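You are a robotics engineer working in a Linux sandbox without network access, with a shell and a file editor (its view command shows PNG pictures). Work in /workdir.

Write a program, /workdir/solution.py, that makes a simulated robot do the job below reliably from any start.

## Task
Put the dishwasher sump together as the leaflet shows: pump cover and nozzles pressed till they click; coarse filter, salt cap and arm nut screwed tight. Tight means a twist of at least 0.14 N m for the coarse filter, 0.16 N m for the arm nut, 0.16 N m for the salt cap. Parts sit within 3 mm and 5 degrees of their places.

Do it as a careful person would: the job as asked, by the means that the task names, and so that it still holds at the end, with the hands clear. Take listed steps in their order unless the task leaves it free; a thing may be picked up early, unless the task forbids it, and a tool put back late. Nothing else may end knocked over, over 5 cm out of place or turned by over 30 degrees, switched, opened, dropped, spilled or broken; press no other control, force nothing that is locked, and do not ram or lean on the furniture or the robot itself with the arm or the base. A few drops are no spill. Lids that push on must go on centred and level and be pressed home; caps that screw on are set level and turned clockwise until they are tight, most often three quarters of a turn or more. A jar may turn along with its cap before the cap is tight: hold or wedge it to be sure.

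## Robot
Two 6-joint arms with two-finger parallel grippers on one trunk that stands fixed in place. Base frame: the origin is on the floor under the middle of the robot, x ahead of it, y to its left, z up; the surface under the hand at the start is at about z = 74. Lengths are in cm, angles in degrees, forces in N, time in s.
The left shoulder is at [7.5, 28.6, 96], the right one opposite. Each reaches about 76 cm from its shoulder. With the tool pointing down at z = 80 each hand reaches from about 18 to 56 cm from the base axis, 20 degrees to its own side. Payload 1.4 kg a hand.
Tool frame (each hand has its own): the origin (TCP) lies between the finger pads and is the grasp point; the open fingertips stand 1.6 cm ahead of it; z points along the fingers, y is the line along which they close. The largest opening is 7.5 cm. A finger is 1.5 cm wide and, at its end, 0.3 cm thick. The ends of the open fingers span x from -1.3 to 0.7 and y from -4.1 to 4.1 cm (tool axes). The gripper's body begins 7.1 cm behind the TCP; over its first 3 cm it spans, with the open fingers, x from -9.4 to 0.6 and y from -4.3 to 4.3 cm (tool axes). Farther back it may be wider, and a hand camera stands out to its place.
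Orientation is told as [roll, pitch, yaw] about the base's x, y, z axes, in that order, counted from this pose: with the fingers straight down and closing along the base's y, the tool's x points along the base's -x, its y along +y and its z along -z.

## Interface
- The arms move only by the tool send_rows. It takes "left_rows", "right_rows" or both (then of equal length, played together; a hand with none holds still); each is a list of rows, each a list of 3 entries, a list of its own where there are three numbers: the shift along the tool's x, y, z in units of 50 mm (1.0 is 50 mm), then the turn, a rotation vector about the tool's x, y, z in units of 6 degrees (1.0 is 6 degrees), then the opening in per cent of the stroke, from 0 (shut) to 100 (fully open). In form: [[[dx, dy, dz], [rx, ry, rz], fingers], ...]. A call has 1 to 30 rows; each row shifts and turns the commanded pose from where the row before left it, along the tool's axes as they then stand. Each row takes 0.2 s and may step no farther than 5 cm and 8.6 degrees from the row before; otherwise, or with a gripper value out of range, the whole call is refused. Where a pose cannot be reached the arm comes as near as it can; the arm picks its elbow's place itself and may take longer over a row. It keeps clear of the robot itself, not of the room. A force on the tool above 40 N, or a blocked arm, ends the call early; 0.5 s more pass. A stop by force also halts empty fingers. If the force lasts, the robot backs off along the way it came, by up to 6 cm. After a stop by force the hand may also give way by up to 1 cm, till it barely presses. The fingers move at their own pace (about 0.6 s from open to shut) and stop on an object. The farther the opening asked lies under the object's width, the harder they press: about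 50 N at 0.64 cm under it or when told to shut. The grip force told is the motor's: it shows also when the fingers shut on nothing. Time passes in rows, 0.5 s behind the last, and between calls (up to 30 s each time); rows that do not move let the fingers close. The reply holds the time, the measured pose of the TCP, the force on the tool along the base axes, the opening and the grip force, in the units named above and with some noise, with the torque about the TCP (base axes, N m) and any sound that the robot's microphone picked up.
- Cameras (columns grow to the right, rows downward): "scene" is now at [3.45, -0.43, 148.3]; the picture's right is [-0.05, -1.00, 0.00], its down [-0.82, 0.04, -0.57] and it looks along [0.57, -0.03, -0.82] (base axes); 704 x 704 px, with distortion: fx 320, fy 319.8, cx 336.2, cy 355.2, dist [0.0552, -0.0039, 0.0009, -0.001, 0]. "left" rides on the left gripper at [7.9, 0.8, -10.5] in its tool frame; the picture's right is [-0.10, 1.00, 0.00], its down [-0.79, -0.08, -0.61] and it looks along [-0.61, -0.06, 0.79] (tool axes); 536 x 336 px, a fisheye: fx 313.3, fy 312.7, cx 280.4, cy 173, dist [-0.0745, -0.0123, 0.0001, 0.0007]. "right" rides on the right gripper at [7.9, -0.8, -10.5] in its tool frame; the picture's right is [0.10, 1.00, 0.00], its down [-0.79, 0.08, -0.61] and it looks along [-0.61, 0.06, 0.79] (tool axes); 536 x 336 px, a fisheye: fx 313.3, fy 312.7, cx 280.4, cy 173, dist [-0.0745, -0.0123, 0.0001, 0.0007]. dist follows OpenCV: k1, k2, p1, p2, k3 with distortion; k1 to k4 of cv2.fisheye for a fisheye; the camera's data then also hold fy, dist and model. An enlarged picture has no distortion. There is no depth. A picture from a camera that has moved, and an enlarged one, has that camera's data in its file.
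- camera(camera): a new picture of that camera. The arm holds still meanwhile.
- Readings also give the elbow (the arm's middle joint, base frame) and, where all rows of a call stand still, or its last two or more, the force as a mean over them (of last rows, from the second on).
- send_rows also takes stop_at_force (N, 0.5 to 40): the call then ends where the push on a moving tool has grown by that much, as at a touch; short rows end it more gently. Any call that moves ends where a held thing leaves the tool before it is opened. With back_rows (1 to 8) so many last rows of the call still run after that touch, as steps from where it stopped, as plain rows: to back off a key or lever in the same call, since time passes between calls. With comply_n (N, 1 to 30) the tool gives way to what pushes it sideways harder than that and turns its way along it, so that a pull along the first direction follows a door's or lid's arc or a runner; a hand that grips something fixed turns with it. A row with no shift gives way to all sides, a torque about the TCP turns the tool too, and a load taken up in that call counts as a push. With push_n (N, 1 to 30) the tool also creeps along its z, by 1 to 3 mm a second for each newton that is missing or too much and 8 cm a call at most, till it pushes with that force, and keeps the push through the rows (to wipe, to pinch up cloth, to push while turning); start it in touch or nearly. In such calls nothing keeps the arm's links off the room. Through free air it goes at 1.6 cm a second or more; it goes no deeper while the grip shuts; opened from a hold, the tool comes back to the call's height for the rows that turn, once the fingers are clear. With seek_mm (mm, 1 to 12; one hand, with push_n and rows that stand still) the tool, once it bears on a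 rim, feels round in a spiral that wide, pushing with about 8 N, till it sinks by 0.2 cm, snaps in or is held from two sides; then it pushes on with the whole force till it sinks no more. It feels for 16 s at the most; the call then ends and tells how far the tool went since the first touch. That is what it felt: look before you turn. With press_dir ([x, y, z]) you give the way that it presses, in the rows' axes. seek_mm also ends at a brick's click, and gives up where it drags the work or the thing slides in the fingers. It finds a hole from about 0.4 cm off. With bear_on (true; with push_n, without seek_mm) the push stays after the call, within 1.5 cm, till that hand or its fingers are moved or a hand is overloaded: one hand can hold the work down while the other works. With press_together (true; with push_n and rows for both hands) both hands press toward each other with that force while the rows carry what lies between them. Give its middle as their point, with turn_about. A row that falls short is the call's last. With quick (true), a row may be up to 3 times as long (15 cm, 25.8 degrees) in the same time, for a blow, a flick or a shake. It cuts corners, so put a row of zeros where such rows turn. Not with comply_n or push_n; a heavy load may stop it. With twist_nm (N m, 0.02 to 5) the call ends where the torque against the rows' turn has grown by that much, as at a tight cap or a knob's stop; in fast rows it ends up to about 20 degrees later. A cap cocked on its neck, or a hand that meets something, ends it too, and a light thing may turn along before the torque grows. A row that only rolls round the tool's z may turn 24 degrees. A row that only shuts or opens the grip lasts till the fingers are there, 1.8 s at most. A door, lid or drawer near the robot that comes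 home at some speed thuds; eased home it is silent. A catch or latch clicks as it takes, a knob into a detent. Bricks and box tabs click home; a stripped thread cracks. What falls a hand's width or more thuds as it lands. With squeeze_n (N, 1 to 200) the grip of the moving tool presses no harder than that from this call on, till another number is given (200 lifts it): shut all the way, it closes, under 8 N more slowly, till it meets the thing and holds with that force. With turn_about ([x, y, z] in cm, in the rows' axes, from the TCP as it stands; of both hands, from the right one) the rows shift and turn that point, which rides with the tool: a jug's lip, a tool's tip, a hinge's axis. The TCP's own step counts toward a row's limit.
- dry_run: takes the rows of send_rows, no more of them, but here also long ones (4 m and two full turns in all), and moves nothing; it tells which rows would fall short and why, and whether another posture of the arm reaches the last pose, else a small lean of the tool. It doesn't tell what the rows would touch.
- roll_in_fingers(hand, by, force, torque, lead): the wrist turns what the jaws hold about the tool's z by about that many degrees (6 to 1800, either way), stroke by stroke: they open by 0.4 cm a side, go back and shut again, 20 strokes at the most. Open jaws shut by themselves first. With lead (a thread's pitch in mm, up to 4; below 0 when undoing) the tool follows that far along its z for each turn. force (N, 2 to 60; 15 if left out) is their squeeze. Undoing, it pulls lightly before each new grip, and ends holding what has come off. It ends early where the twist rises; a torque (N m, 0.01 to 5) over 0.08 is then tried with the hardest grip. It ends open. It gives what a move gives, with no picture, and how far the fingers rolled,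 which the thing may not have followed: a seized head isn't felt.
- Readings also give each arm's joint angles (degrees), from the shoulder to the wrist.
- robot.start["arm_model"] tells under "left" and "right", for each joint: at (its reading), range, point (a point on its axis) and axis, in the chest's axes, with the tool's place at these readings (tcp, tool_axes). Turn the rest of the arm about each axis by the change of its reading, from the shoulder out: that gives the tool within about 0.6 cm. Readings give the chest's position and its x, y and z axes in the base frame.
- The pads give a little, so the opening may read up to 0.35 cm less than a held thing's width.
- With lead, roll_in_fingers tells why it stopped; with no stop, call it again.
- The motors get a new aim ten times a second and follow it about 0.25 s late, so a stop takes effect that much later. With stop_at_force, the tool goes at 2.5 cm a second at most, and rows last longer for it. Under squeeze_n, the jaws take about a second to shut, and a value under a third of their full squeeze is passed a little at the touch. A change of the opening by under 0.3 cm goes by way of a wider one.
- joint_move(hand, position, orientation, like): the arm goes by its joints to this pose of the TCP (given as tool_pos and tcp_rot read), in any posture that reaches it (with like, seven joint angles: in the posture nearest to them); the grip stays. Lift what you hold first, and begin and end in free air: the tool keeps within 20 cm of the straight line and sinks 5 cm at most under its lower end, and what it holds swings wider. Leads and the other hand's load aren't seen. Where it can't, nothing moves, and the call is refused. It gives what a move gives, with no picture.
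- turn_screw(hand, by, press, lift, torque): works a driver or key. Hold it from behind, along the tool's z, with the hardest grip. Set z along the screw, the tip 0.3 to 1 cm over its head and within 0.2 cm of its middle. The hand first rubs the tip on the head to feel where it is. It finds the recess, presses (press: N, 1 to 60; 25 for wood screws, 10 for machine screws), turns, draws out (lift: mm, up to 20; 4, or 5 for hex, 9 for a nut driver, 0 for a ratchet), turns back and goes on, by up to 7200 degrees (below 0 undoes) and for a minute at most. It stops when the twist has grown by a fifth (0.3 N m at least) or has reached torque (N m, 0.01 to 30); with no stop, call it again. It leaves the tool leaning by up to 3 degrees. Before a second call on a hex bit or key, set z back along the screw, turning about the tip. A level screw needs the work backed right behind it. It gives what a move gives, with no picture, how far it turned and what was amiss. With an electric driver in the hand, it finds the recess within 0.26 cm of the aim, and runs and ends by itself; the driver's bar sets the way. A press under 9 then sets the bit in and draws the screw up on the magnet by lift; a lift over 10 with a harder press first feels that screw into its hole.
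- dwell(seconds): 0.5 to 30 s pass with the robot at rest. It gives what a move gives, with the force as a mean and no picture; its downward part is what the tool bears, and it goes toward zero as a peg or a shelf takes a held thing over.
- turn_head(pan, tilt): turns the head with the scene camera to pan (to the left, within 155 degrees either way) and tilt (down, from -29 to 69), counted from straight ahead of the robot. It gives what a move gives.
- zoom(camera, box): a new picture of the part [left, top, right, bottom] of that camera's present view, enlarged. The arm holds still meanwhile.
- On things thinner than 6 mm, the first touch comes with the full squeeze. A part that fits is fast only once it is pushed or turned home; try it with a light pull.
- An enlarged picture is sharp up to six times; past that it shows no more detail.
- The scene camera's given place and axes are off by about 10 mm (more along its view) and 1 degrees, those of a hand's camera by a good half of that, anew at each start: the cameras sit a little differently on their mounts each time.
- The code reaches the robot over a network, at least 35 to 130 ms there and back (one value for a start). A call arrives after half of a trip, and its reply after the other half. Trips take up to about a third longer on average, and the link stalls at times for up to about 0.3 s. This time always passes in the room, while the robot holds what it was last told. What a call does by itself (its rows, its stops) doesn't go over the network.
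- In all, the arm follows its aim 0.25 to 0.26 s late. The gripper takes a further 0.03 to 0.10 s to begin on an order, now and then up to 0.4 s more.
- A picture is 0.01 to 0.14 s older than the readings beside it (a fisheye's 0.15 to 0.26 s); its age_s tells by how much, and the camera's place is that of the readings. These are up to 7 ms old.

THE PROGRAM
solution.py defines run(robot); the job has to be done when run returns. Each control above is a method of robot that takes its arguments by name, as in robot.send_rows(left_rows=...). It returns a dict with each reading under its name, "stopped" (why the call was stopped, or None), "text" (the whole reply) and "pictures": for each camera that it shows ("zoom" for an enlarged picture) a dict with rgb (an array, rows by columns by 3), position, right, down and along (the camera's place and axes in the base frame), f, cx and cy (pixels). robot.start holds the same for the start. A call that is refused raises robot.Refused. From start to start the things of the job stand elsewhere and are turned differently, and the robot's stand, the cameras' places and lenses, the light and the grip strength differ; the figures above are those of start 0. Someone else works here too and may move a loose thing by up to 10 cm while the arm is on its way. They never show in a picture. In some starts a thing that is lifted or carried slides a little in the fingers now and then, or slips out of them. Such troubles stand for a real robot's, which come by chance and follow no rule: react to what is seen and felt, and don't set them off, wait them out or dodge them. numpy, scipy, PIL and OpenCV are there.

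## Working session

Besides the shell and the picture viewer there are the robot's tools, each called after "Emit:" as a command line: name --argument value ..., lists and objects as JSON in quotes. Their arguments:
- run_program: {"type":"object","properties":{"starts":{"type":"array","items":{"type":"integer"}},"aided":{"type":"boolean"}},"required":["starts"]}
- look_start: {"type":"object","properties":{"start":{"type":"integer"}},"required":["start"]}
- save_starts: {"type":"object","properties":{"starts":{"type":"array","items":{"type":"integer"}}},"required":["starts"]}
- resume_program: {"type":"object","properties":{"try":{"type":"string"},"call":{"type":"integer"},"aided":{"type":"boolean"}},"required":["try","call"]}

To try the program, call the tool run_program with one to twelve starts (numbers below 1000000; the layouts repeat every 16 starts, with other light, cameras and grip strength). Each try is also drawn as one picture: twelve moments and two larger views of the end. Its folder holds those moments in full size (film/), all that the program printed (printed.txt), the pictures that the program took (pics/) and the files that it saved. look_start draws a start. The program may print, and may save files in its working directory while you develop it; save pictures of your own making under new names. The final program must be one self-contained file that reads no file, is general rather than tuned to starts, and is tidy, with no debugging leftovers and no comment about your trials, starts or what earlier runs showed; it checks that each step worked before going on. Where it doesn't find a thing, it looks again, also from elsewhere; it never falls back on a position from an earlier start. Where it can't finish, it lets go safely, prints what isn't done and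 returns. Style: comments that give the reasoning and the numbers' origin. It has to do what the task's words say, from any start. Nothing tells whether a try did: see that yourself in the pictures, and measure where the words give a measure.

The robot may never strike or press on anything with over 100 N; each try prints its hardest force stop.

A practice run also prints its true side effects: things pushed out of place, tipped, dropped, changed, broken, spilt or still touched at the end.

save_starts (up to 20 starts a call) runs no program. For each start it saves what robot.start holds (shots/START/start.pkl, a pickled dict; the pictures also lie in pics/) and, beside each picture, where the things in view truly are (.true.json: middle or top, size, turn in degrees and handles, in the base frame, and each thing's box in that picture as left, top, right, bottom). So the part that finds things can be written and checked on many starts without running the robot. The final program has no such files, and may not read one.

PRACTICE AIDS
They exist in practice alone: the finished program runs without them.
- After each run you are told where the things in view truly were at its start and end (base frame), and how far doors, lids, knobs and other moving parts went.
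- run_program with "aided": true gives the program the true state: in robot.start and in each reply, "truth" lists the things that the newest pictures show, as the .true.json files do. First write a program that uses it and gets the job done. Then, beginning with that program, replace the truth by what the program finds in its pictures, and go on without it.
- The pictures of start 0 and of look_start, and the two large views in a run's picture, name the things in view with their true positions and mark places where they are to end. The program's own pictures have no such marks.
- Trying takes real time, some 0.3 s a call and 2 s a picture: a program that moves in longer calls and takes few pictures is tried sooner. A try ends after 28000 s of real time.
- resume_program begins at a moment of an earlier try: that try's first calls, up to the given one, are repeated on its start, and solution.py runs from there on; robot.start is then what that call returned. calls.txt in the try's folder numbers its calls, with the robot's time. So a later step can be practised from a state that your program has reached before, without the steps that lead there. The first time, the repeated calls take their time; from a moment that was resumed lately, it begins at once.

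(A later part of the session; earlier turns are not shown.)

```bash
cd /workdir && cat src/40_fit.py src/50_kit.py src/60_search.py src/70_arm.py
```

```text
# quality: share of the visible edges that were found; spread: covariance of a nudge of the pose.
Fit = collections.namedtuple("Fit", "pose quality spread count")


def doubt(across, height, tilt, yaw):
    """A covariance for nudges, from standard deviations in cm and degrees."""
    return np.diag([across, across, height, tilt * DEG, tilt * DEG, yaw * DEG]) ** 2 + 1e-10 * np.eye(6)


def lever(arm):
    """Turns a nudge about one point into the same motion told about a point arm further on."""
    matrix = np.eye(6)
    matrix[:3, 3:] = np.cross(arm, np.eye(3))
    return matrix


def normal_motion(view, points, normals, pivot):
    """How far each edge point moves along its normal, in pixels, per unit of a nudge about pivot."""
    local = apply(inv(view.pose), points)
    depth = local[:, 2:]
    inward = -(normals * local[:, :2]).sum(1, keepdims=True) / depth
    by_shift = view.f / depth * np.hstack([normals, inward]) @ view.pose[:3, :3].T
    return np.hstack([by_shift, np.cross(points - pivot, by_shift)])


def likely_poses(view, parts, pose, prior, others, count):
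    """A random search through the prior that narrows down; gives the few best distinct poses."""
    points, tangents = view.edges([(shape, pose @ place) for shape, place in parts], others)
    if len(points) < 12:
        return []
    random = np.random.default_rng(0)
    some = random.permutation(len(points))[:220]
    points = points[some]
    normals = view.outline(points, tangents[some])[1]
    root = np.linalg.cholesky(prior)
    motion = normal_motion(view, points, normals, pose[:3, 3]) @ root / np.sqrt(len(points))
    _, gains, axes = np.linalg.svd(motion, full_matrices=False)
    root = root @ axes.T
    draws = 1.2 * random.standard_normal((int(np.clip(np.prod(1 + gains / 1.5) * 12, 300, 6000)), 6))
    for slack in (11, 7, 3) if gains[0] > 6 else (5, 3):
        steps = draws @ root.T
        turns = Rotation.from_rotvec(-steps[:, 3:]).as_matrix()
        pixels = view.pixels((points - pose[:3, 3]) @ turns + (pose[:3, 3] + steps[:, :3])[:, None])
        order = np.argsort(0.003 * (draws ** 2).sum(1) - view.match(pixels, normals, slack))[:400]
        best = []
        while len(order) and len(best) < 24:
            best.append(order[0])
            order = order[norm((draws[order] - draws[order[0]]) * gains, axis=1) > 1 + slack / 3]
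        kept = draws[best]
        scatter = random.standard_normal((50, *kept.shape)) * np.minimum(0.2 * slack / gains, 0.6)
        draws = np.vstack([kept, (kept + scatter).reshape(-1, 6)])
    return [nudged(pose, root @ draw) for draw in kept[:count]]


def snapped(views, parts, pose, guess, prior, others, widths=(3.0, 1.5, 0.8)):
    """Pulls the model's edges on to the nearest edges of the pictures, ever more choosily."""
    stiffness = inv(prior)
    for width in widths:
        motions, places, strengths, weights = [], [], [], []
        for view in views:
            points, tangents = view.edges([(shape, pose @ place) for shape, place in parts], others)
            if len(points) < 8:
                continue
            pixels, normals = view.outline(points, tangents)
            motions.append(normal_motion(view, points, normals, pose[:3, 3]))
            place, strength = view.crossings(pixels, normals, int(3 * width) + 2)
            places.append(place)
            strengths.append(strength)
            # Points less than 8 pixels apart share their errors, so they share their weight.
            apart = np.median(norm(np.diff(pixels, axis=0), axis=1))
            weights.append(np.full(len(points), min(apart / 8, 1)))
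        if not motions:
            return Fit(guess, 0.0, prior, 0)
        motion, place, strength, weight = map(np.concatenate, (motions, places, strengths, weights))
        step, gone = np.zeros(6), offset(pose, guess)
        for narrowing in (1, 1, 0.8, 0.8, 0.65, 0.65):
            miss = place - (motion @ step)[:, None]
            pull = strength ** 2 * np.exp(-0.5 * (miss / (width * narrowing)) ** 2)
            pull *= (weight / (pull.sum(1) + 0.15) / (width * narrowing) ** 2)[:, None]
            known = stiffness + motion.T @ (motion * pull.sum(1, keepdims=True))
            step = np.linalg.solve(known, motion.T @ (pull * place).sum(1) - stiffness @ gone)
        pose = nudged(pose, step)
    miss = place - (motion @ step)[:, None]
    found = (np.minimum(strength / 0.5, 1) * np.exp(-0.5 * miss ** 2)).max(1)
    return Fit(pose, np.average(found, weights=weight), inv(known), len(found))


def fitted(views, parts, guess, prior, others=(), tries=3):
    """The pose near guess at which parts, a list of (shape, place), best explain the pictures."""
    starts = [guess] + likely_poses(views[0], parts, guess, prior, others, tries)
    fits = [snapped(views, parts, start, guess, prior, others) for start in starts]
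    most = max(fit.count for fit in fits) + 1

    def merit(fit):
        gone = offset(fit.pose, guess)
        return fit.quality * (fit.count / most) ** 0.3 - 0.002 * gone @ np.linalg.solve(prior, gone)

    return max(fits, key=merit)




# ----------------------------------------------------------------------------------------------
# The kit. Its sizes were measured by fitting these same models to close pictures from many sides.
# Every thing has its origin in the middle of its foot, z up and x along its length or its rib.
# ----------------------------------------------------------------------------------------------
TABLE = 74.0

# Places on the sump, whose x points to the salt neck's end and whose y points away from the robot.
FLOOR, DECK = 1.2, 5.2
BALL_SEAT, PUMP, STUD = (-9.75, -3.6), (-9.05, 2.21), (-2.74, -0.49)
SPINDLE, NECK = (3.57, 1.83), (10.59, -3.96)
INNER_HOLE, OUTER_HOLE = 4.7, 8.4    # from the middle of the nozzle arm


def sump_shape():
    shape = Shape(0.3).box(14.25, 7.77, 0.1, DECK, solid=False).block(-14.25, 14.25, -7.77, 7.77, 0, FLOOR)
    shape.rectangle(-12.77, 6.29, -5.98, 5.98, DECK).rectangle(-12.77, 6.29, -5.98, 5.98, FLOOR)
    shape.block(-14.25, -12.77, -7.77, 7.77, 0, DECK).block(6.29, 14.25, -7.77, 7.77, 0, DECK)
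    shape.block(-14.25, 14.25, -7.77, -5.98, 0, DECK).block(-14.25, 14.25, 5.98, 7.77, 0, DECK)
    for at, outer, inner, foot, top in ((PUMP, 2.48, 2.15, FLOOR, 2.35), (STUD, 2.97, 2.55, FLOOR, 1.87),
                                        (BALL_SEAT, 1.25, 0.52, FLOOR, 1.96), (NECK, 1.93, 1.47, DECK, 6.57)):
        shape.lathe([(outer, foot), (outer, top), (inner, top), (inner, foot)], at, faint=(0, 3))
    shape.lathe([(0.24, FLOOR), (0.24, 2.82), (0, 2.82)], PUMP, faint=(0,))
    shape.lathe([(0.283, FLOOR), (0.283, 2.82), (0, 2.82)], STUD, faint=(0,))
    return shape.lathe([(1.305, FLOOR), (1.305, 8.87), (0.694, 8.87), (0.694, 11.85), (0.496, 11.85),
                        (0.496, 13.13), (0, 13.13)], SPINDLE, faint=(4,))


def sieve_shape():
    """The sieve's origin is in its collar. Its dots are the best edges that it has."""
    shape = Shape(0.25).block(-10.6, 9.6, -6.1, 7.1, 0, 0.17)
    shape.rectangle(-10.57, 9.57, -6.06, 7.06, 0.35).rectangle(-10.18, 9.18, -5.67, 6.7, 0.35)
    shape.lathe([(2.92, 0.18), (2.92, 1.2), (2.64, 1.2), (2.64, 0.18)], faint=(0, 3))
    for x, y in itertools.product(2 * np.arange(9) - 8.32, 2 * np.arange(5) - 3.07):
        if np.hypot(x, y) > 3.6 and np.hypot(x - 6.3, y - 2.3) > 2.3:
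            shape.circle(0.75, 0.18, (x, y))
    return shape.circle(1.4, 0.18, np.subtract(SPINDLE, STUD))


def nozzle_arm_shape():
    shape = Shape(0.15).box(10.2, 1.227, 0.13, 1.34)
    for x in (-OUTER_HOLE, -INNER_HOLE, INNER_HOLE, OUTER_HOLE):
        shape.circle(0.434, 1.34, (x, 0))
    return shape.lathe([(1.67, 0.13), (1.67, 2), (0.713, 2), (0.713, 0)], faint=(0, 3))


def nozzle_shape():
    return Shape(0.07).lathe([(0, 0), (0.4, 0), (0.4, 0.7), (0.75, 0.7), (0.75, 1.8), (0.554, 2.03),
                              (0.159, 2.03), (0, 2.03)], faint=(2,))


# width: between the pads; lowest: how far down on the thing the fingertips may come;
# yaws: the ways that the fingers may lean, in the thing's frame (None: any way).
Grip = collections.namedtuple("Grip", "width lowest yaws", defaults=(None,))
RIB_ENDS, RIB_SIDES = (-np.pi / 2, np.pi / 2), (0, np.pi)


@dataclasses.dataclass(eq=False)
class Thing:
    name: str
    shape: Shape
    colour: tuple              # as View.tints gives it
    paint: tuple               # radius and height of a circle on which that colour shows
    period: float = 0.0        # the turn after which it looks the same again (0: it is round)
    grips: tuple = ()
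    pose: np.ndarray = None

    @property
    def model(self):
        return self.shape, self.pose

    @property
    def centre(self):
        return apply(self.pose, self.shape.middle)


def make_kit():
    lathe = lambda spacing, profile, *faint: Shape(spacing).lathe(profile, faint=faint)
    things = [
        Thing("sump", sump_shape(), (-0.2, 0.13, 0.11), (6.9, DECK), 2 * np.pi),
        Thing("peg board", Shape(0.3).box(10.5, 6.2, 0, 1.3), (0.13, 0.31, -0.21), (5.5, 1.3), np.pi),
        Thing("valve ball", Shape(0.08).sphere(0.9, 0.9), (-0.29, 0.8, -0.66), (0.4, 1.1), 0, (Grip(1.8, 0.4),)),
        Thing("pump impeller",
              lathe(0.1, [(1.8, 0.05), (1.8, 0.28), (0.7, 0.28), (0.7, 2.0), (0.33, 2.0), (0.33, 0)], 2, 5),
              (0.11, 0.15, 0.07), (1.2, 0.5), 0, (Grip(1.4, 1.25),)),
        Thing("pump cover",
              lathe(0.15, [(2.88, 0.1), (2.88, 1.86), (2.78, 1.98), (0, 1.98)]).circle(2.88, 1.66).box(1.78, 0.24, 1.98, 3.1),
              (0.43, 0.14, 0.09), (2.3, 1.93), np.pi, (Grip(3.6, 2.1, RIB_ENDS), Grip(5.8, 0.5))),
        Thing("flat sieve", sieve_shape(), (-0.4, 0.16, 0.09), (5, 0.28), 2 * np.pi, (Grip(5.9, 0.45),)),
        Thing("fine filter",
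              lathe(0.15, [(2.43, 0.23), (2.43, 5.03), (2.8, 5.03), (2.8, 6), (2.22, 6), (2, 5.81), (2, 0)], 1, 6),
              (-0.27, -0.34, 0.6), (2.5, 6), 0, (Grip(5.6, 5.3),)),
        Thing("coarse filter",
              lathe(0.15, [(1.83, 0.13), (1.83, 5.83), (2.4, 5.83), (2.4, 6.07), (0, 6.07)], 1)
              .box(2.138, 0.392, 6.07, 7.3),
              (-0.28, 0.1, 0.15), (1.6, 6.07), np.pi, (Grip(4.3, 6.3, RIB_ENDS), Grip(0.8, 6.3, RIB_SIDES), Grip(3.66, 3.0))),
        Thing("salt cap", lathe(0.12, [(2.42, 0.05), (2.42, 1.4), (2.238, 1.8), (0, 1.8)]),
              (-0.03, -0.42, 0.15), (1.7, 1.8), 0, (Grip(4.85, 0.4),)),
        Thing("thrust ring", lathe(0.1, [(1.3, 0.05), (1.3, 0.8), (0.729, 0.8), (0.729, 0)], 3),
              (0.51, 0.15, 0.09), (1.03, 0.8), 0, (Grip(2.55, 0.15),)),
        Thing("nozzle arm", nozzle_arm_shape(), (0.18, 0.11, 0.15), (1.05, 1.9), np.pi, (Grip(3.25, 1.45),)),
        Thing("arm nut", lathe(0.1, [(1.5, 0.3), (1.5, 1.5), (0.53, 1.5), (0.53, 0)], 3),
              (-0.67, 0.13, 0.16), (1.0, 1.5), 0, (Grip(3.0, 0.35),))]
    for name, colour in (("yellow", (0.3, 0.31, -1.03)), ("green", (-0.07, -0.44, -0.34))):
        things += [Thing(f"{name} nozzle {number}", nozzle_shape(), colour, (0.5, 1.7), 0, (Grip(1.5, 0.9),))
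                   for number in (1, 2)]
    return {thing.name: thing for thing in things}


# ----------------------------------------------------------------------------------------------
# Finding things with the scene camera.
# ----------------------------------------------------------------------------------------------
def zoomed(robot, camera, lens, points):
    """An enlarged picture that holds the points, which are given in the camera's frame."""
    off_axis = np.arctan2(norm(points[:, :2], axis=1), points[:, 2])
    radius = np.tan(np.minimum(off_axis, 1.2)) if camera == "scene" else off_axis
    pixels = unit(points[:, :2]) * lens["f"] * radius[:, None] + (lens["cx"], lens["cy"])
    size = np.array(lens["rgb"].shape[1::-1])
    half = max(np.ptp(pixels, axis=0).max(), size[0] / 6) / 2    # sharp up to six times
    half = np.minimum(half, size / 2)
    middle = np.clip((pixels.min(0) + pixels.max(0)) / 2, half, size - half)
    box = [int(round(side)) for side in (*(middle - half), *(middle + half))]
    return robot.zoom(camera=camera, box=box)["pictures"]["zoom"]


def told_pose(picture):
    axes = np.array([picture["right"], picture["down"], picture["along"]]).T
    return frame(Rotation.from_matrix(axes).as_matrix(), picture["position"])


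def corners_of(region):
    return np.array([(x, y, TABLE) for x in region[:2] for y in region[2:]], float)


def likeness(view, thing, points):
    """How like the thing's colour the picture is at these points (0 to 1, over the last axis)."""
    miss = view.tints_at(points) - thing.colour
    leeway = 0.06 + 0.3 * norm(thing.colour[1:])    # a glint pales a strong colour
    hue = np.exp(-0.5 * (miss[..., 1:] ** 2).sum(-1) / leeway ** 2).mean(-1)
    return hue * np.exp(-0.5 * (miss[..., 0].mean(-1) / 0.35) ** 2)


def searched(view, thing, rest, spots, others):
    """Tries the thing, lying as rest, on all spots and turned every way; gives (score, pose)s."""
    shape, standing = thing.shape, rest[2, 2] > 0.9
    radius, height = thing.paint if standing else (min(thing.paint[0], shape.middle[2] / 2), shape.middle[2])
    angle = np.arange(20) * np.pi / 10
    paint = np.c_[radius * np.cos(angle), radius * np.sin(angle), 0 * angle] + apply(rest, height * UP)
    colour = likeness(view, thing, spots[:, None] + paint)
    spots = spots[np.argsort(-colour)[:min(2500, (colour > max(0.25, 0.6 * colour.max())).sum())]]
    period = thing.period if abs(rest[2, 2]) > 0.9 else 2 * np.pi
    reach = norm(apply(rest, shape.hull)[:, :2], axis=1).max()
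    if reach > 5:
        # A long thing must show its colour all along its border: the sieve's holes alone have
        # enough edges to match any outline.
        top = shape.hull[np.abs(shape.hull[:, 2] - height) < 0.7]
        paint = apply(rest, top - 0.5 * np.sign(top) * (1, 1, 0))
    random, tried = np.random.default_rng(0), []
    tiles = np.floor(spots[:, :2] / (12 + 3 * reach)) @ (1, 100)    # within a tile the same edges show
    for tile, yaw in itertools.product(np.unique(tiles), np.arange(0, period + 1e-6, 0.6 / reach)):
        here = spots[tiles == tile]
        colour = likeness(view, thing, here[:, None] + paint[::len(paint) // 25 + 1] @ turned(-yaw))
        here, colour = here[colour > 0.4], colour[colour > 0.4]
        if not len(here):
            continue
        points, tangents = view.edges([(shape, upright(*here[0], yaw) @ rest)])
        if len(points) < 12:
            continue
        some = random.permutation(len(points))[:70]
        normals = view.outline(points[some], tangents[some])[1]
        pixels = view.pixels(points[some] + (here - here[0])[:, None])
        scores = view.match(pixels, normals, 5 if reach > 5 else 3) * colour ** 0.5
        tried += [(scores[index], *here[index], yaw) for index in np.argsort(-scores)[:40]]
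    tried, found = np.array(sorted(tried, reverse=True)), []
    while len(tried) and len(found) < 5:
        spot, apart = upright(*tried[0, 1:]), tried - tried[0]
        tried = tried[(norm(apart[:, 1:3], axis=1) > 0.8 + 0.1 * reach)
                      | (np.abs(wrapped(apart[:, 4], period or 1)) > 0.5)]
        fit = snapped([view], [(shape, rest)], spot, spot, doubt(0.4, 0.02, 0.2, 6), others)
        colour = likeness(view, thing, apply(fit.pose, paint))
        found.append((fit.quality * colour ** 0.5 * min(1, fit.count / 40), fit.pose @ rest))
    return sorted(found, key=lambda entry: -entry[0])


# ----------------------------------------------------------------------------------------------
# The arms.
# ----------------------------------------------------------------------------------------------
OPEN = 7.5
JOINTS = (0, 1, 3, 4, 5, 6)    # of the seven readings, the third is always zero
JOINT_STIFFNESS = 100 * np.array([80, 80, 80, 10, 10, 10])    # N cm per radian, from pressing on the sump
DOWN = np.diag([-1.0, 1.0, -1.0])    # the tool's axes at roll, pitch and yaw 0

# A finger, from pictures of it, in sections: z, its x from and to, its y from and to (counted
# outward from half the opening).
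FINGER = np.array([(1.7, -0.65, 0.67, -0.04, 0.2), (-1.29, -3.4, 0.8, 0.1, 0.62),
                   (-4.92, -8.0, 0.76, 0.25, 2.16), (-6.7, -10.0, 0.7, 0.3, 2.4)])


class Mishap(Exception):
    """A step went wrong in a way that a fresh look and another try may put right."""


def leaning(yaw, pitch):
    """Tool axes with the fingers leaning out by pitch toward yaw, and closing on the level."""
    return turned(yaw) @ rotation([0, -pitch, 0]) @ DOWN


def between(start, end, stride):
    """Poses along the straight way, no farther apart than stride; 1 cm counts as 2.5 degrees."""
    step = offset(end, start)
    count = int(max(norm(step[:3]), norm(step[3:]) / (2.5 * DEG)) / stride) + 1
    return [nudged(start, step * (index + 1) / count) for index in range(count)]


def finger_outlines(opening):
    shape = Shape(0.1)
    for side, line in itertools.product((-1, 1), (
            [(0.67, 0.18, 1.445), (0.795, 0.62, -1.29), (0.755, 2.16, -4.92)], [(0.62, 0.02, 1.58), (0.62, 0.15, 1.58)],
            [(0.5, -0.04, 1.6), (-0.63, 0.01, 1.79)], [(-0.78, -0.035, 1.525), (-4.26, 0.16, -2.23)])):
        shape.lines(*[(x, side * (y + opening / 2), z) for x, y, z in line])
    return shape


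class ReadingError:
    """Learns from sightings how the true pose of a tool differs from the read one.

    It is a Gaussian process over nudges. Its smooth part holds the scene camera's error (fixed
    in the room), the arm's sag (turning with the shoulder) and the hand camera's error (fixed in
    the tool); its rough part makes the newest sighting nearby count most."""

    def __init__(self, base):
        self.base = base
        self.sightings = []    # read pose, nudge to the seen pose, its covariance

    def _features(self, pose):
        way = pose[:3, 3] - self.base
        shoulder = turned(np.arctan2(way[1], way[0]))
        room = lever(pose[:3, 3] - (50, 0, TABLE)) @ doubt(1.8, 1.0, 0.7, 1.0) ** 0.5
        smooth = np.hstack([room, np.kron(np.diag([0.5, 3 * DEG]), shoulder),
                            np.kron(np.diag([0.1, 0.7 * DEG]), pose[:3, :3])])
        return smooth, np.r_[pose[:3, 3], 10 * pose[:3, :3].ravel()]

    def _kernel(self, these, those):
        (a, here), (b, there) = (zip(*features) for features in (these, those))
        apart = norm(np.array(here)[:, None] - there, axis=2)
        return np.vstack(a) @ np.vstack(b).T + np.kron(np.exp(-apart / 40), doubt(0.3, 0.3, 0.8, 0.8))

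    def learn(self, read, seen, spread):
        place = self._features(read)[1]
        self.sightings = [old for old in self.sightings[-40:] if norm(self._features(old[0])[1] - place) > 2.5]
        self.sightings.append((read, offset(seen, read), spread + doubt(0.005, 0.005, 0.03, 0.03)))
        reads, nudges, spreads = zip(*self.sightings)
        self.known = [self._features(pose) for pose in reads]
        self.inverse = inv(self._kernel(self.known, self.known) + block_diag(*spreads))
        self.weights = self.inverse @ np.concatenate(nudges)

    def nudge(self, read):
        return self._kernel([self._features(read)], self.known) @ self.weights if self.sightings else np.zeros(6)

    def spread(self, read):
        here = [self._features(read)]
        if not self.sightings:
            return self._kernel(here, here)
        link = self._kernel(here, self.known)
        return self._kernel(here, here) - link @ self.inverse @ link.T


class Arm:
    """One arm with its gripper and camera. Poses are true ones unless they are called read or aim."""

    def __init__(self, robot, side):
        self.robot, self.side = robot, side
        start = robot.start
        self.links, self.chest = start["arm_model"][side], np.array(start["chest position"])
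        self.base = (self.chest + self.links["point"][0]) * (1, 1, 0)
        self.error = ReadingError(self.base)
        self._note(start)
        self.aim = self.read          # the commanded pose, from which rows count
        self.lag = np.zeros(6)        # by how much the aim has to lead the reading
        self.thrust = np.zeros(6)     # by how much more it leads in order to press down
        self.opening = OPEN
        self.lens = start["pictures"][side]
        self.mount = inv(self.read) @ told_pose(self.lens)
        self.load, self.hold = None, None    # what is held, and its pose in the tool's frame

    def _note(self, reply):
        self.reply = reply
        axes = Rotation.from_euler("xyz", reply[self.side + "_tcp_rot"], degrees=True).as_matrix() @ DOWN
        self.read = frame(axes, reply[self.side + "_tool_pos"])
        self.width = reply[self.side + "_gripper_width"]
        self.force = np.array(reply.get(self.side + "_mean force") or reply[self.side + "_ft_force"])
        self.twist = reply[self.side + "_ft_torque"][2]
        if extra(reply): note("  !!", extra(reply), [k for k in reply if 'sound' in k])

    @property
    def pose(self):
        return nudged(self.read, self.error.nudge(self.read))

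    def read_for(self, pose):
        read = nudged(pose, -self.error.nudge(self.read))
        for _ in range(2):
            read = nudged(pose, -self.error.nudge(read))
        return read

    def bearing(self, point):
        return np.arctan2(point[1] - self.base[1], point[0] - self.base[0])

    def posture(self, poses):
        """Shoulder-to-wrist stretch, and the wrist's pitch, yaw and roll, for any number of poses.

        From arm_model: links of 26.4 and 25.2 cm that start 2 cm off the base axis, 7.3 cm on to the
        wrist's yaw axis, 16.7 cm more to the TCP, which lies 4.4 cm off the roll axis."""
        poses = np.asarray(poses)
        origin = poses[..., :3, 3]
        somewhere = origin.reshape(-1, 3)[0]
        nudge = self.error.nudge(frame(leaning(self.bearing(somewhere), 30 * DEG), somewhere))
        x, y, z = np.moveaxis(rotation(-nudge[3:]) @ poses[..., :3, :3], -1, 0)
        wrist = origin - nudge[:3] - 16.7 * z - 4.4 * x - self.base
        ahead = unit(wrist * (1, 1, 0))
        along = lambda a, b: (a * b).sum(-1)
        aside = np.cross(UP, ahead)
        lean = np.arctan2(along(z, ahead), -z[..., 2])
        out = along(wrist, ahead) - 7.3 * np.sin(lean) - 2
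        rise = wrist[..., 2] + 7.3 * np.cos(lean) - self.chest[2]
        stretch = np.hypot(out, rise)
        forearm = np.arctan2(rise, out) - np.arccos(np.minimum((stretch ** 2 + 25.2 ** 2 - 26.4 ** 2) / (50.4 * stretch), 1))
        return (stretch, forearm - lean + 76.2 * DEG, np.arcsin(np.clip(along(z, aside), -1, 1)),
                np.arctan2(along(x, aside), along(y, aside)))

    def play(self, aims, **options):
        """Sends the aim through these poses. Gives why that was cut short, or None."""
        for first in range(0, len(aims), 30):
            rows = []
            for aim in aims[first:first + 30]:
                step, self.aim = inv(self.aim) @ aim, aim
                rows.append([(step[:3, 3] / 5).round(6).tolist(), (rotvec(step) / (6 * DEG)).round(6).tolist(),
                             100 * self.opening / OPEN])
            self._note(self.robot.send_rows(**{self.side + "_rows": rows}, **options))
            if self.reply["stopped"] or "out of reach" in self.reply["text"]:
                # The robot has then set the aim back to about where the tool is.
                self.aim, self.lag, self.thrust = self.read, np.zeros(6), np.zeros(6)
                return self.reply["stopped"]
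        return None

    def give(self):
        """The lead of the aim at which the fingertips press straight down with 1 N.

        The wrist is much softer than the shoulder, so merely aiming lower would also push outward."""
        moved, columns = np.eye(4), []
        for joint in JOINTS:
            axis, point = moved[:3, :3] @ self.links["axis"][joint], apply(moved, self.links["point"][joint])
            columns.append(np.r_[np.cross(axis, self.read[:3, 3] - self.chest - point), axis])
            turn = rotation(axis * DEG * (self.reply[self.side + "_joint angles"][joint] - self.links["at"][joint]))
            moved = frame(turn, point - turn @ point) @ moved
        down = -self.read[:3, :3] @ self.pose[2, :3]
        torques = np.array(columns) @ np.r_[down, np.cross(self.read[:3, :3] @ PINCH, down)]
        return torques / JOINT_STIFFNESS @ columns

    def move(self, *poses, stride=3.0, push=0.0, rest=0, **options):
        """Goes through the poses in straight lines, eases into the last and stays for rest rows."""
        self.thrust = push * self.give()
        aims = [self.aim]
        for pose in poses:
            aims += between(aims[-1], nudged(self.read_for(pose), self.lag + self.thrust), stride)
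        return self.play(aims[1:-1] + between(aims[-2], aims[-1], 1.0) + rest * aims[-1:], **options)

    def make_up(self, point, across=0.8, height=0.7, turn=0.3):
        """Lets later moves make up these shares of what the last one missed by at the point.

        Part of each miss is chance, and a turn of the hand reverses joints, whose friction then
        upsets the place: so less than the whole is made up, and least of the turn."""
        to_point = lever(point - self.pose[:3, 3])
        miss = to_point @ (offset(self.aim, self.read) - self.thrust - self.lag)
        self.lag += inv(to_point) @ (miss * (across, across, height, turn, turn, turn))
        most = np.repeat((1.2, 2.5 * DEG), 3)    # more than this is no friction but something in the way
        self.lag = np.clip(self.lag, -most, most)

    def set_fingers(self, opening, **options):
        self.opening = float(np.clip(opening, 0, OPEN))
        self.play([self.aim], **options)

    def look(self, points):
        """An enlarged picture of these points, with the hand itself masked out."""
        tool = self.pose
        local = apply(inv(tool @ self.mount), points)
        view = View(zoomed(self.robot, self.side, self.lens, local), tool @ self.mount)
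        bodies = [list(itertools.product((-10, 0.7), (-9, 9), (-5.8, -9)))]
        for side, index in itertools.product((-1, 1), range(len(FINGER) - 1)):
            bodies.append([(x, side * (y + self.width / 2), row[0])
                           for row in FINGER[index:index + 2] for x in row[1:3] for y in row[3:]])
        for body in bodies:
            cv2.fillConvexPoly(view.blind, cv2.convexHull(view.pixels(apply(tool, body)).astype(np.int32)), 1)
        view.blind = cv2.dilate(view.blind, np.ones((7, 7), np.uint8))
        return view

    def find_mount(self):
        """Finds where the camera truly sits from how it sees the open fingers."""
        tips = list(itertools.product((-3, 1), (-5, 5), (-3, 3)))
        view = View(zoomed(self.robot, self.side, self.lens, apply(inv(self.mount), tips)), self.mount)
        prior = doubt(0.5, 0.5, 0.6, 0.6)
        prior[:3, :3] += np.outer(self.mount[:3, 2], self.mount[:3, 2])    # 1 cm more along its view
        fit = fitted([view], [(finger_outlines(self.width), np.eye(4))], np.eye(4), prior)
        note(self.side, "mount", fit.quality)
        if fit.quality > 0.6:
            self.mount = inv(fit.pose) @ self.mount
        return fit.quality > 0.6
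```

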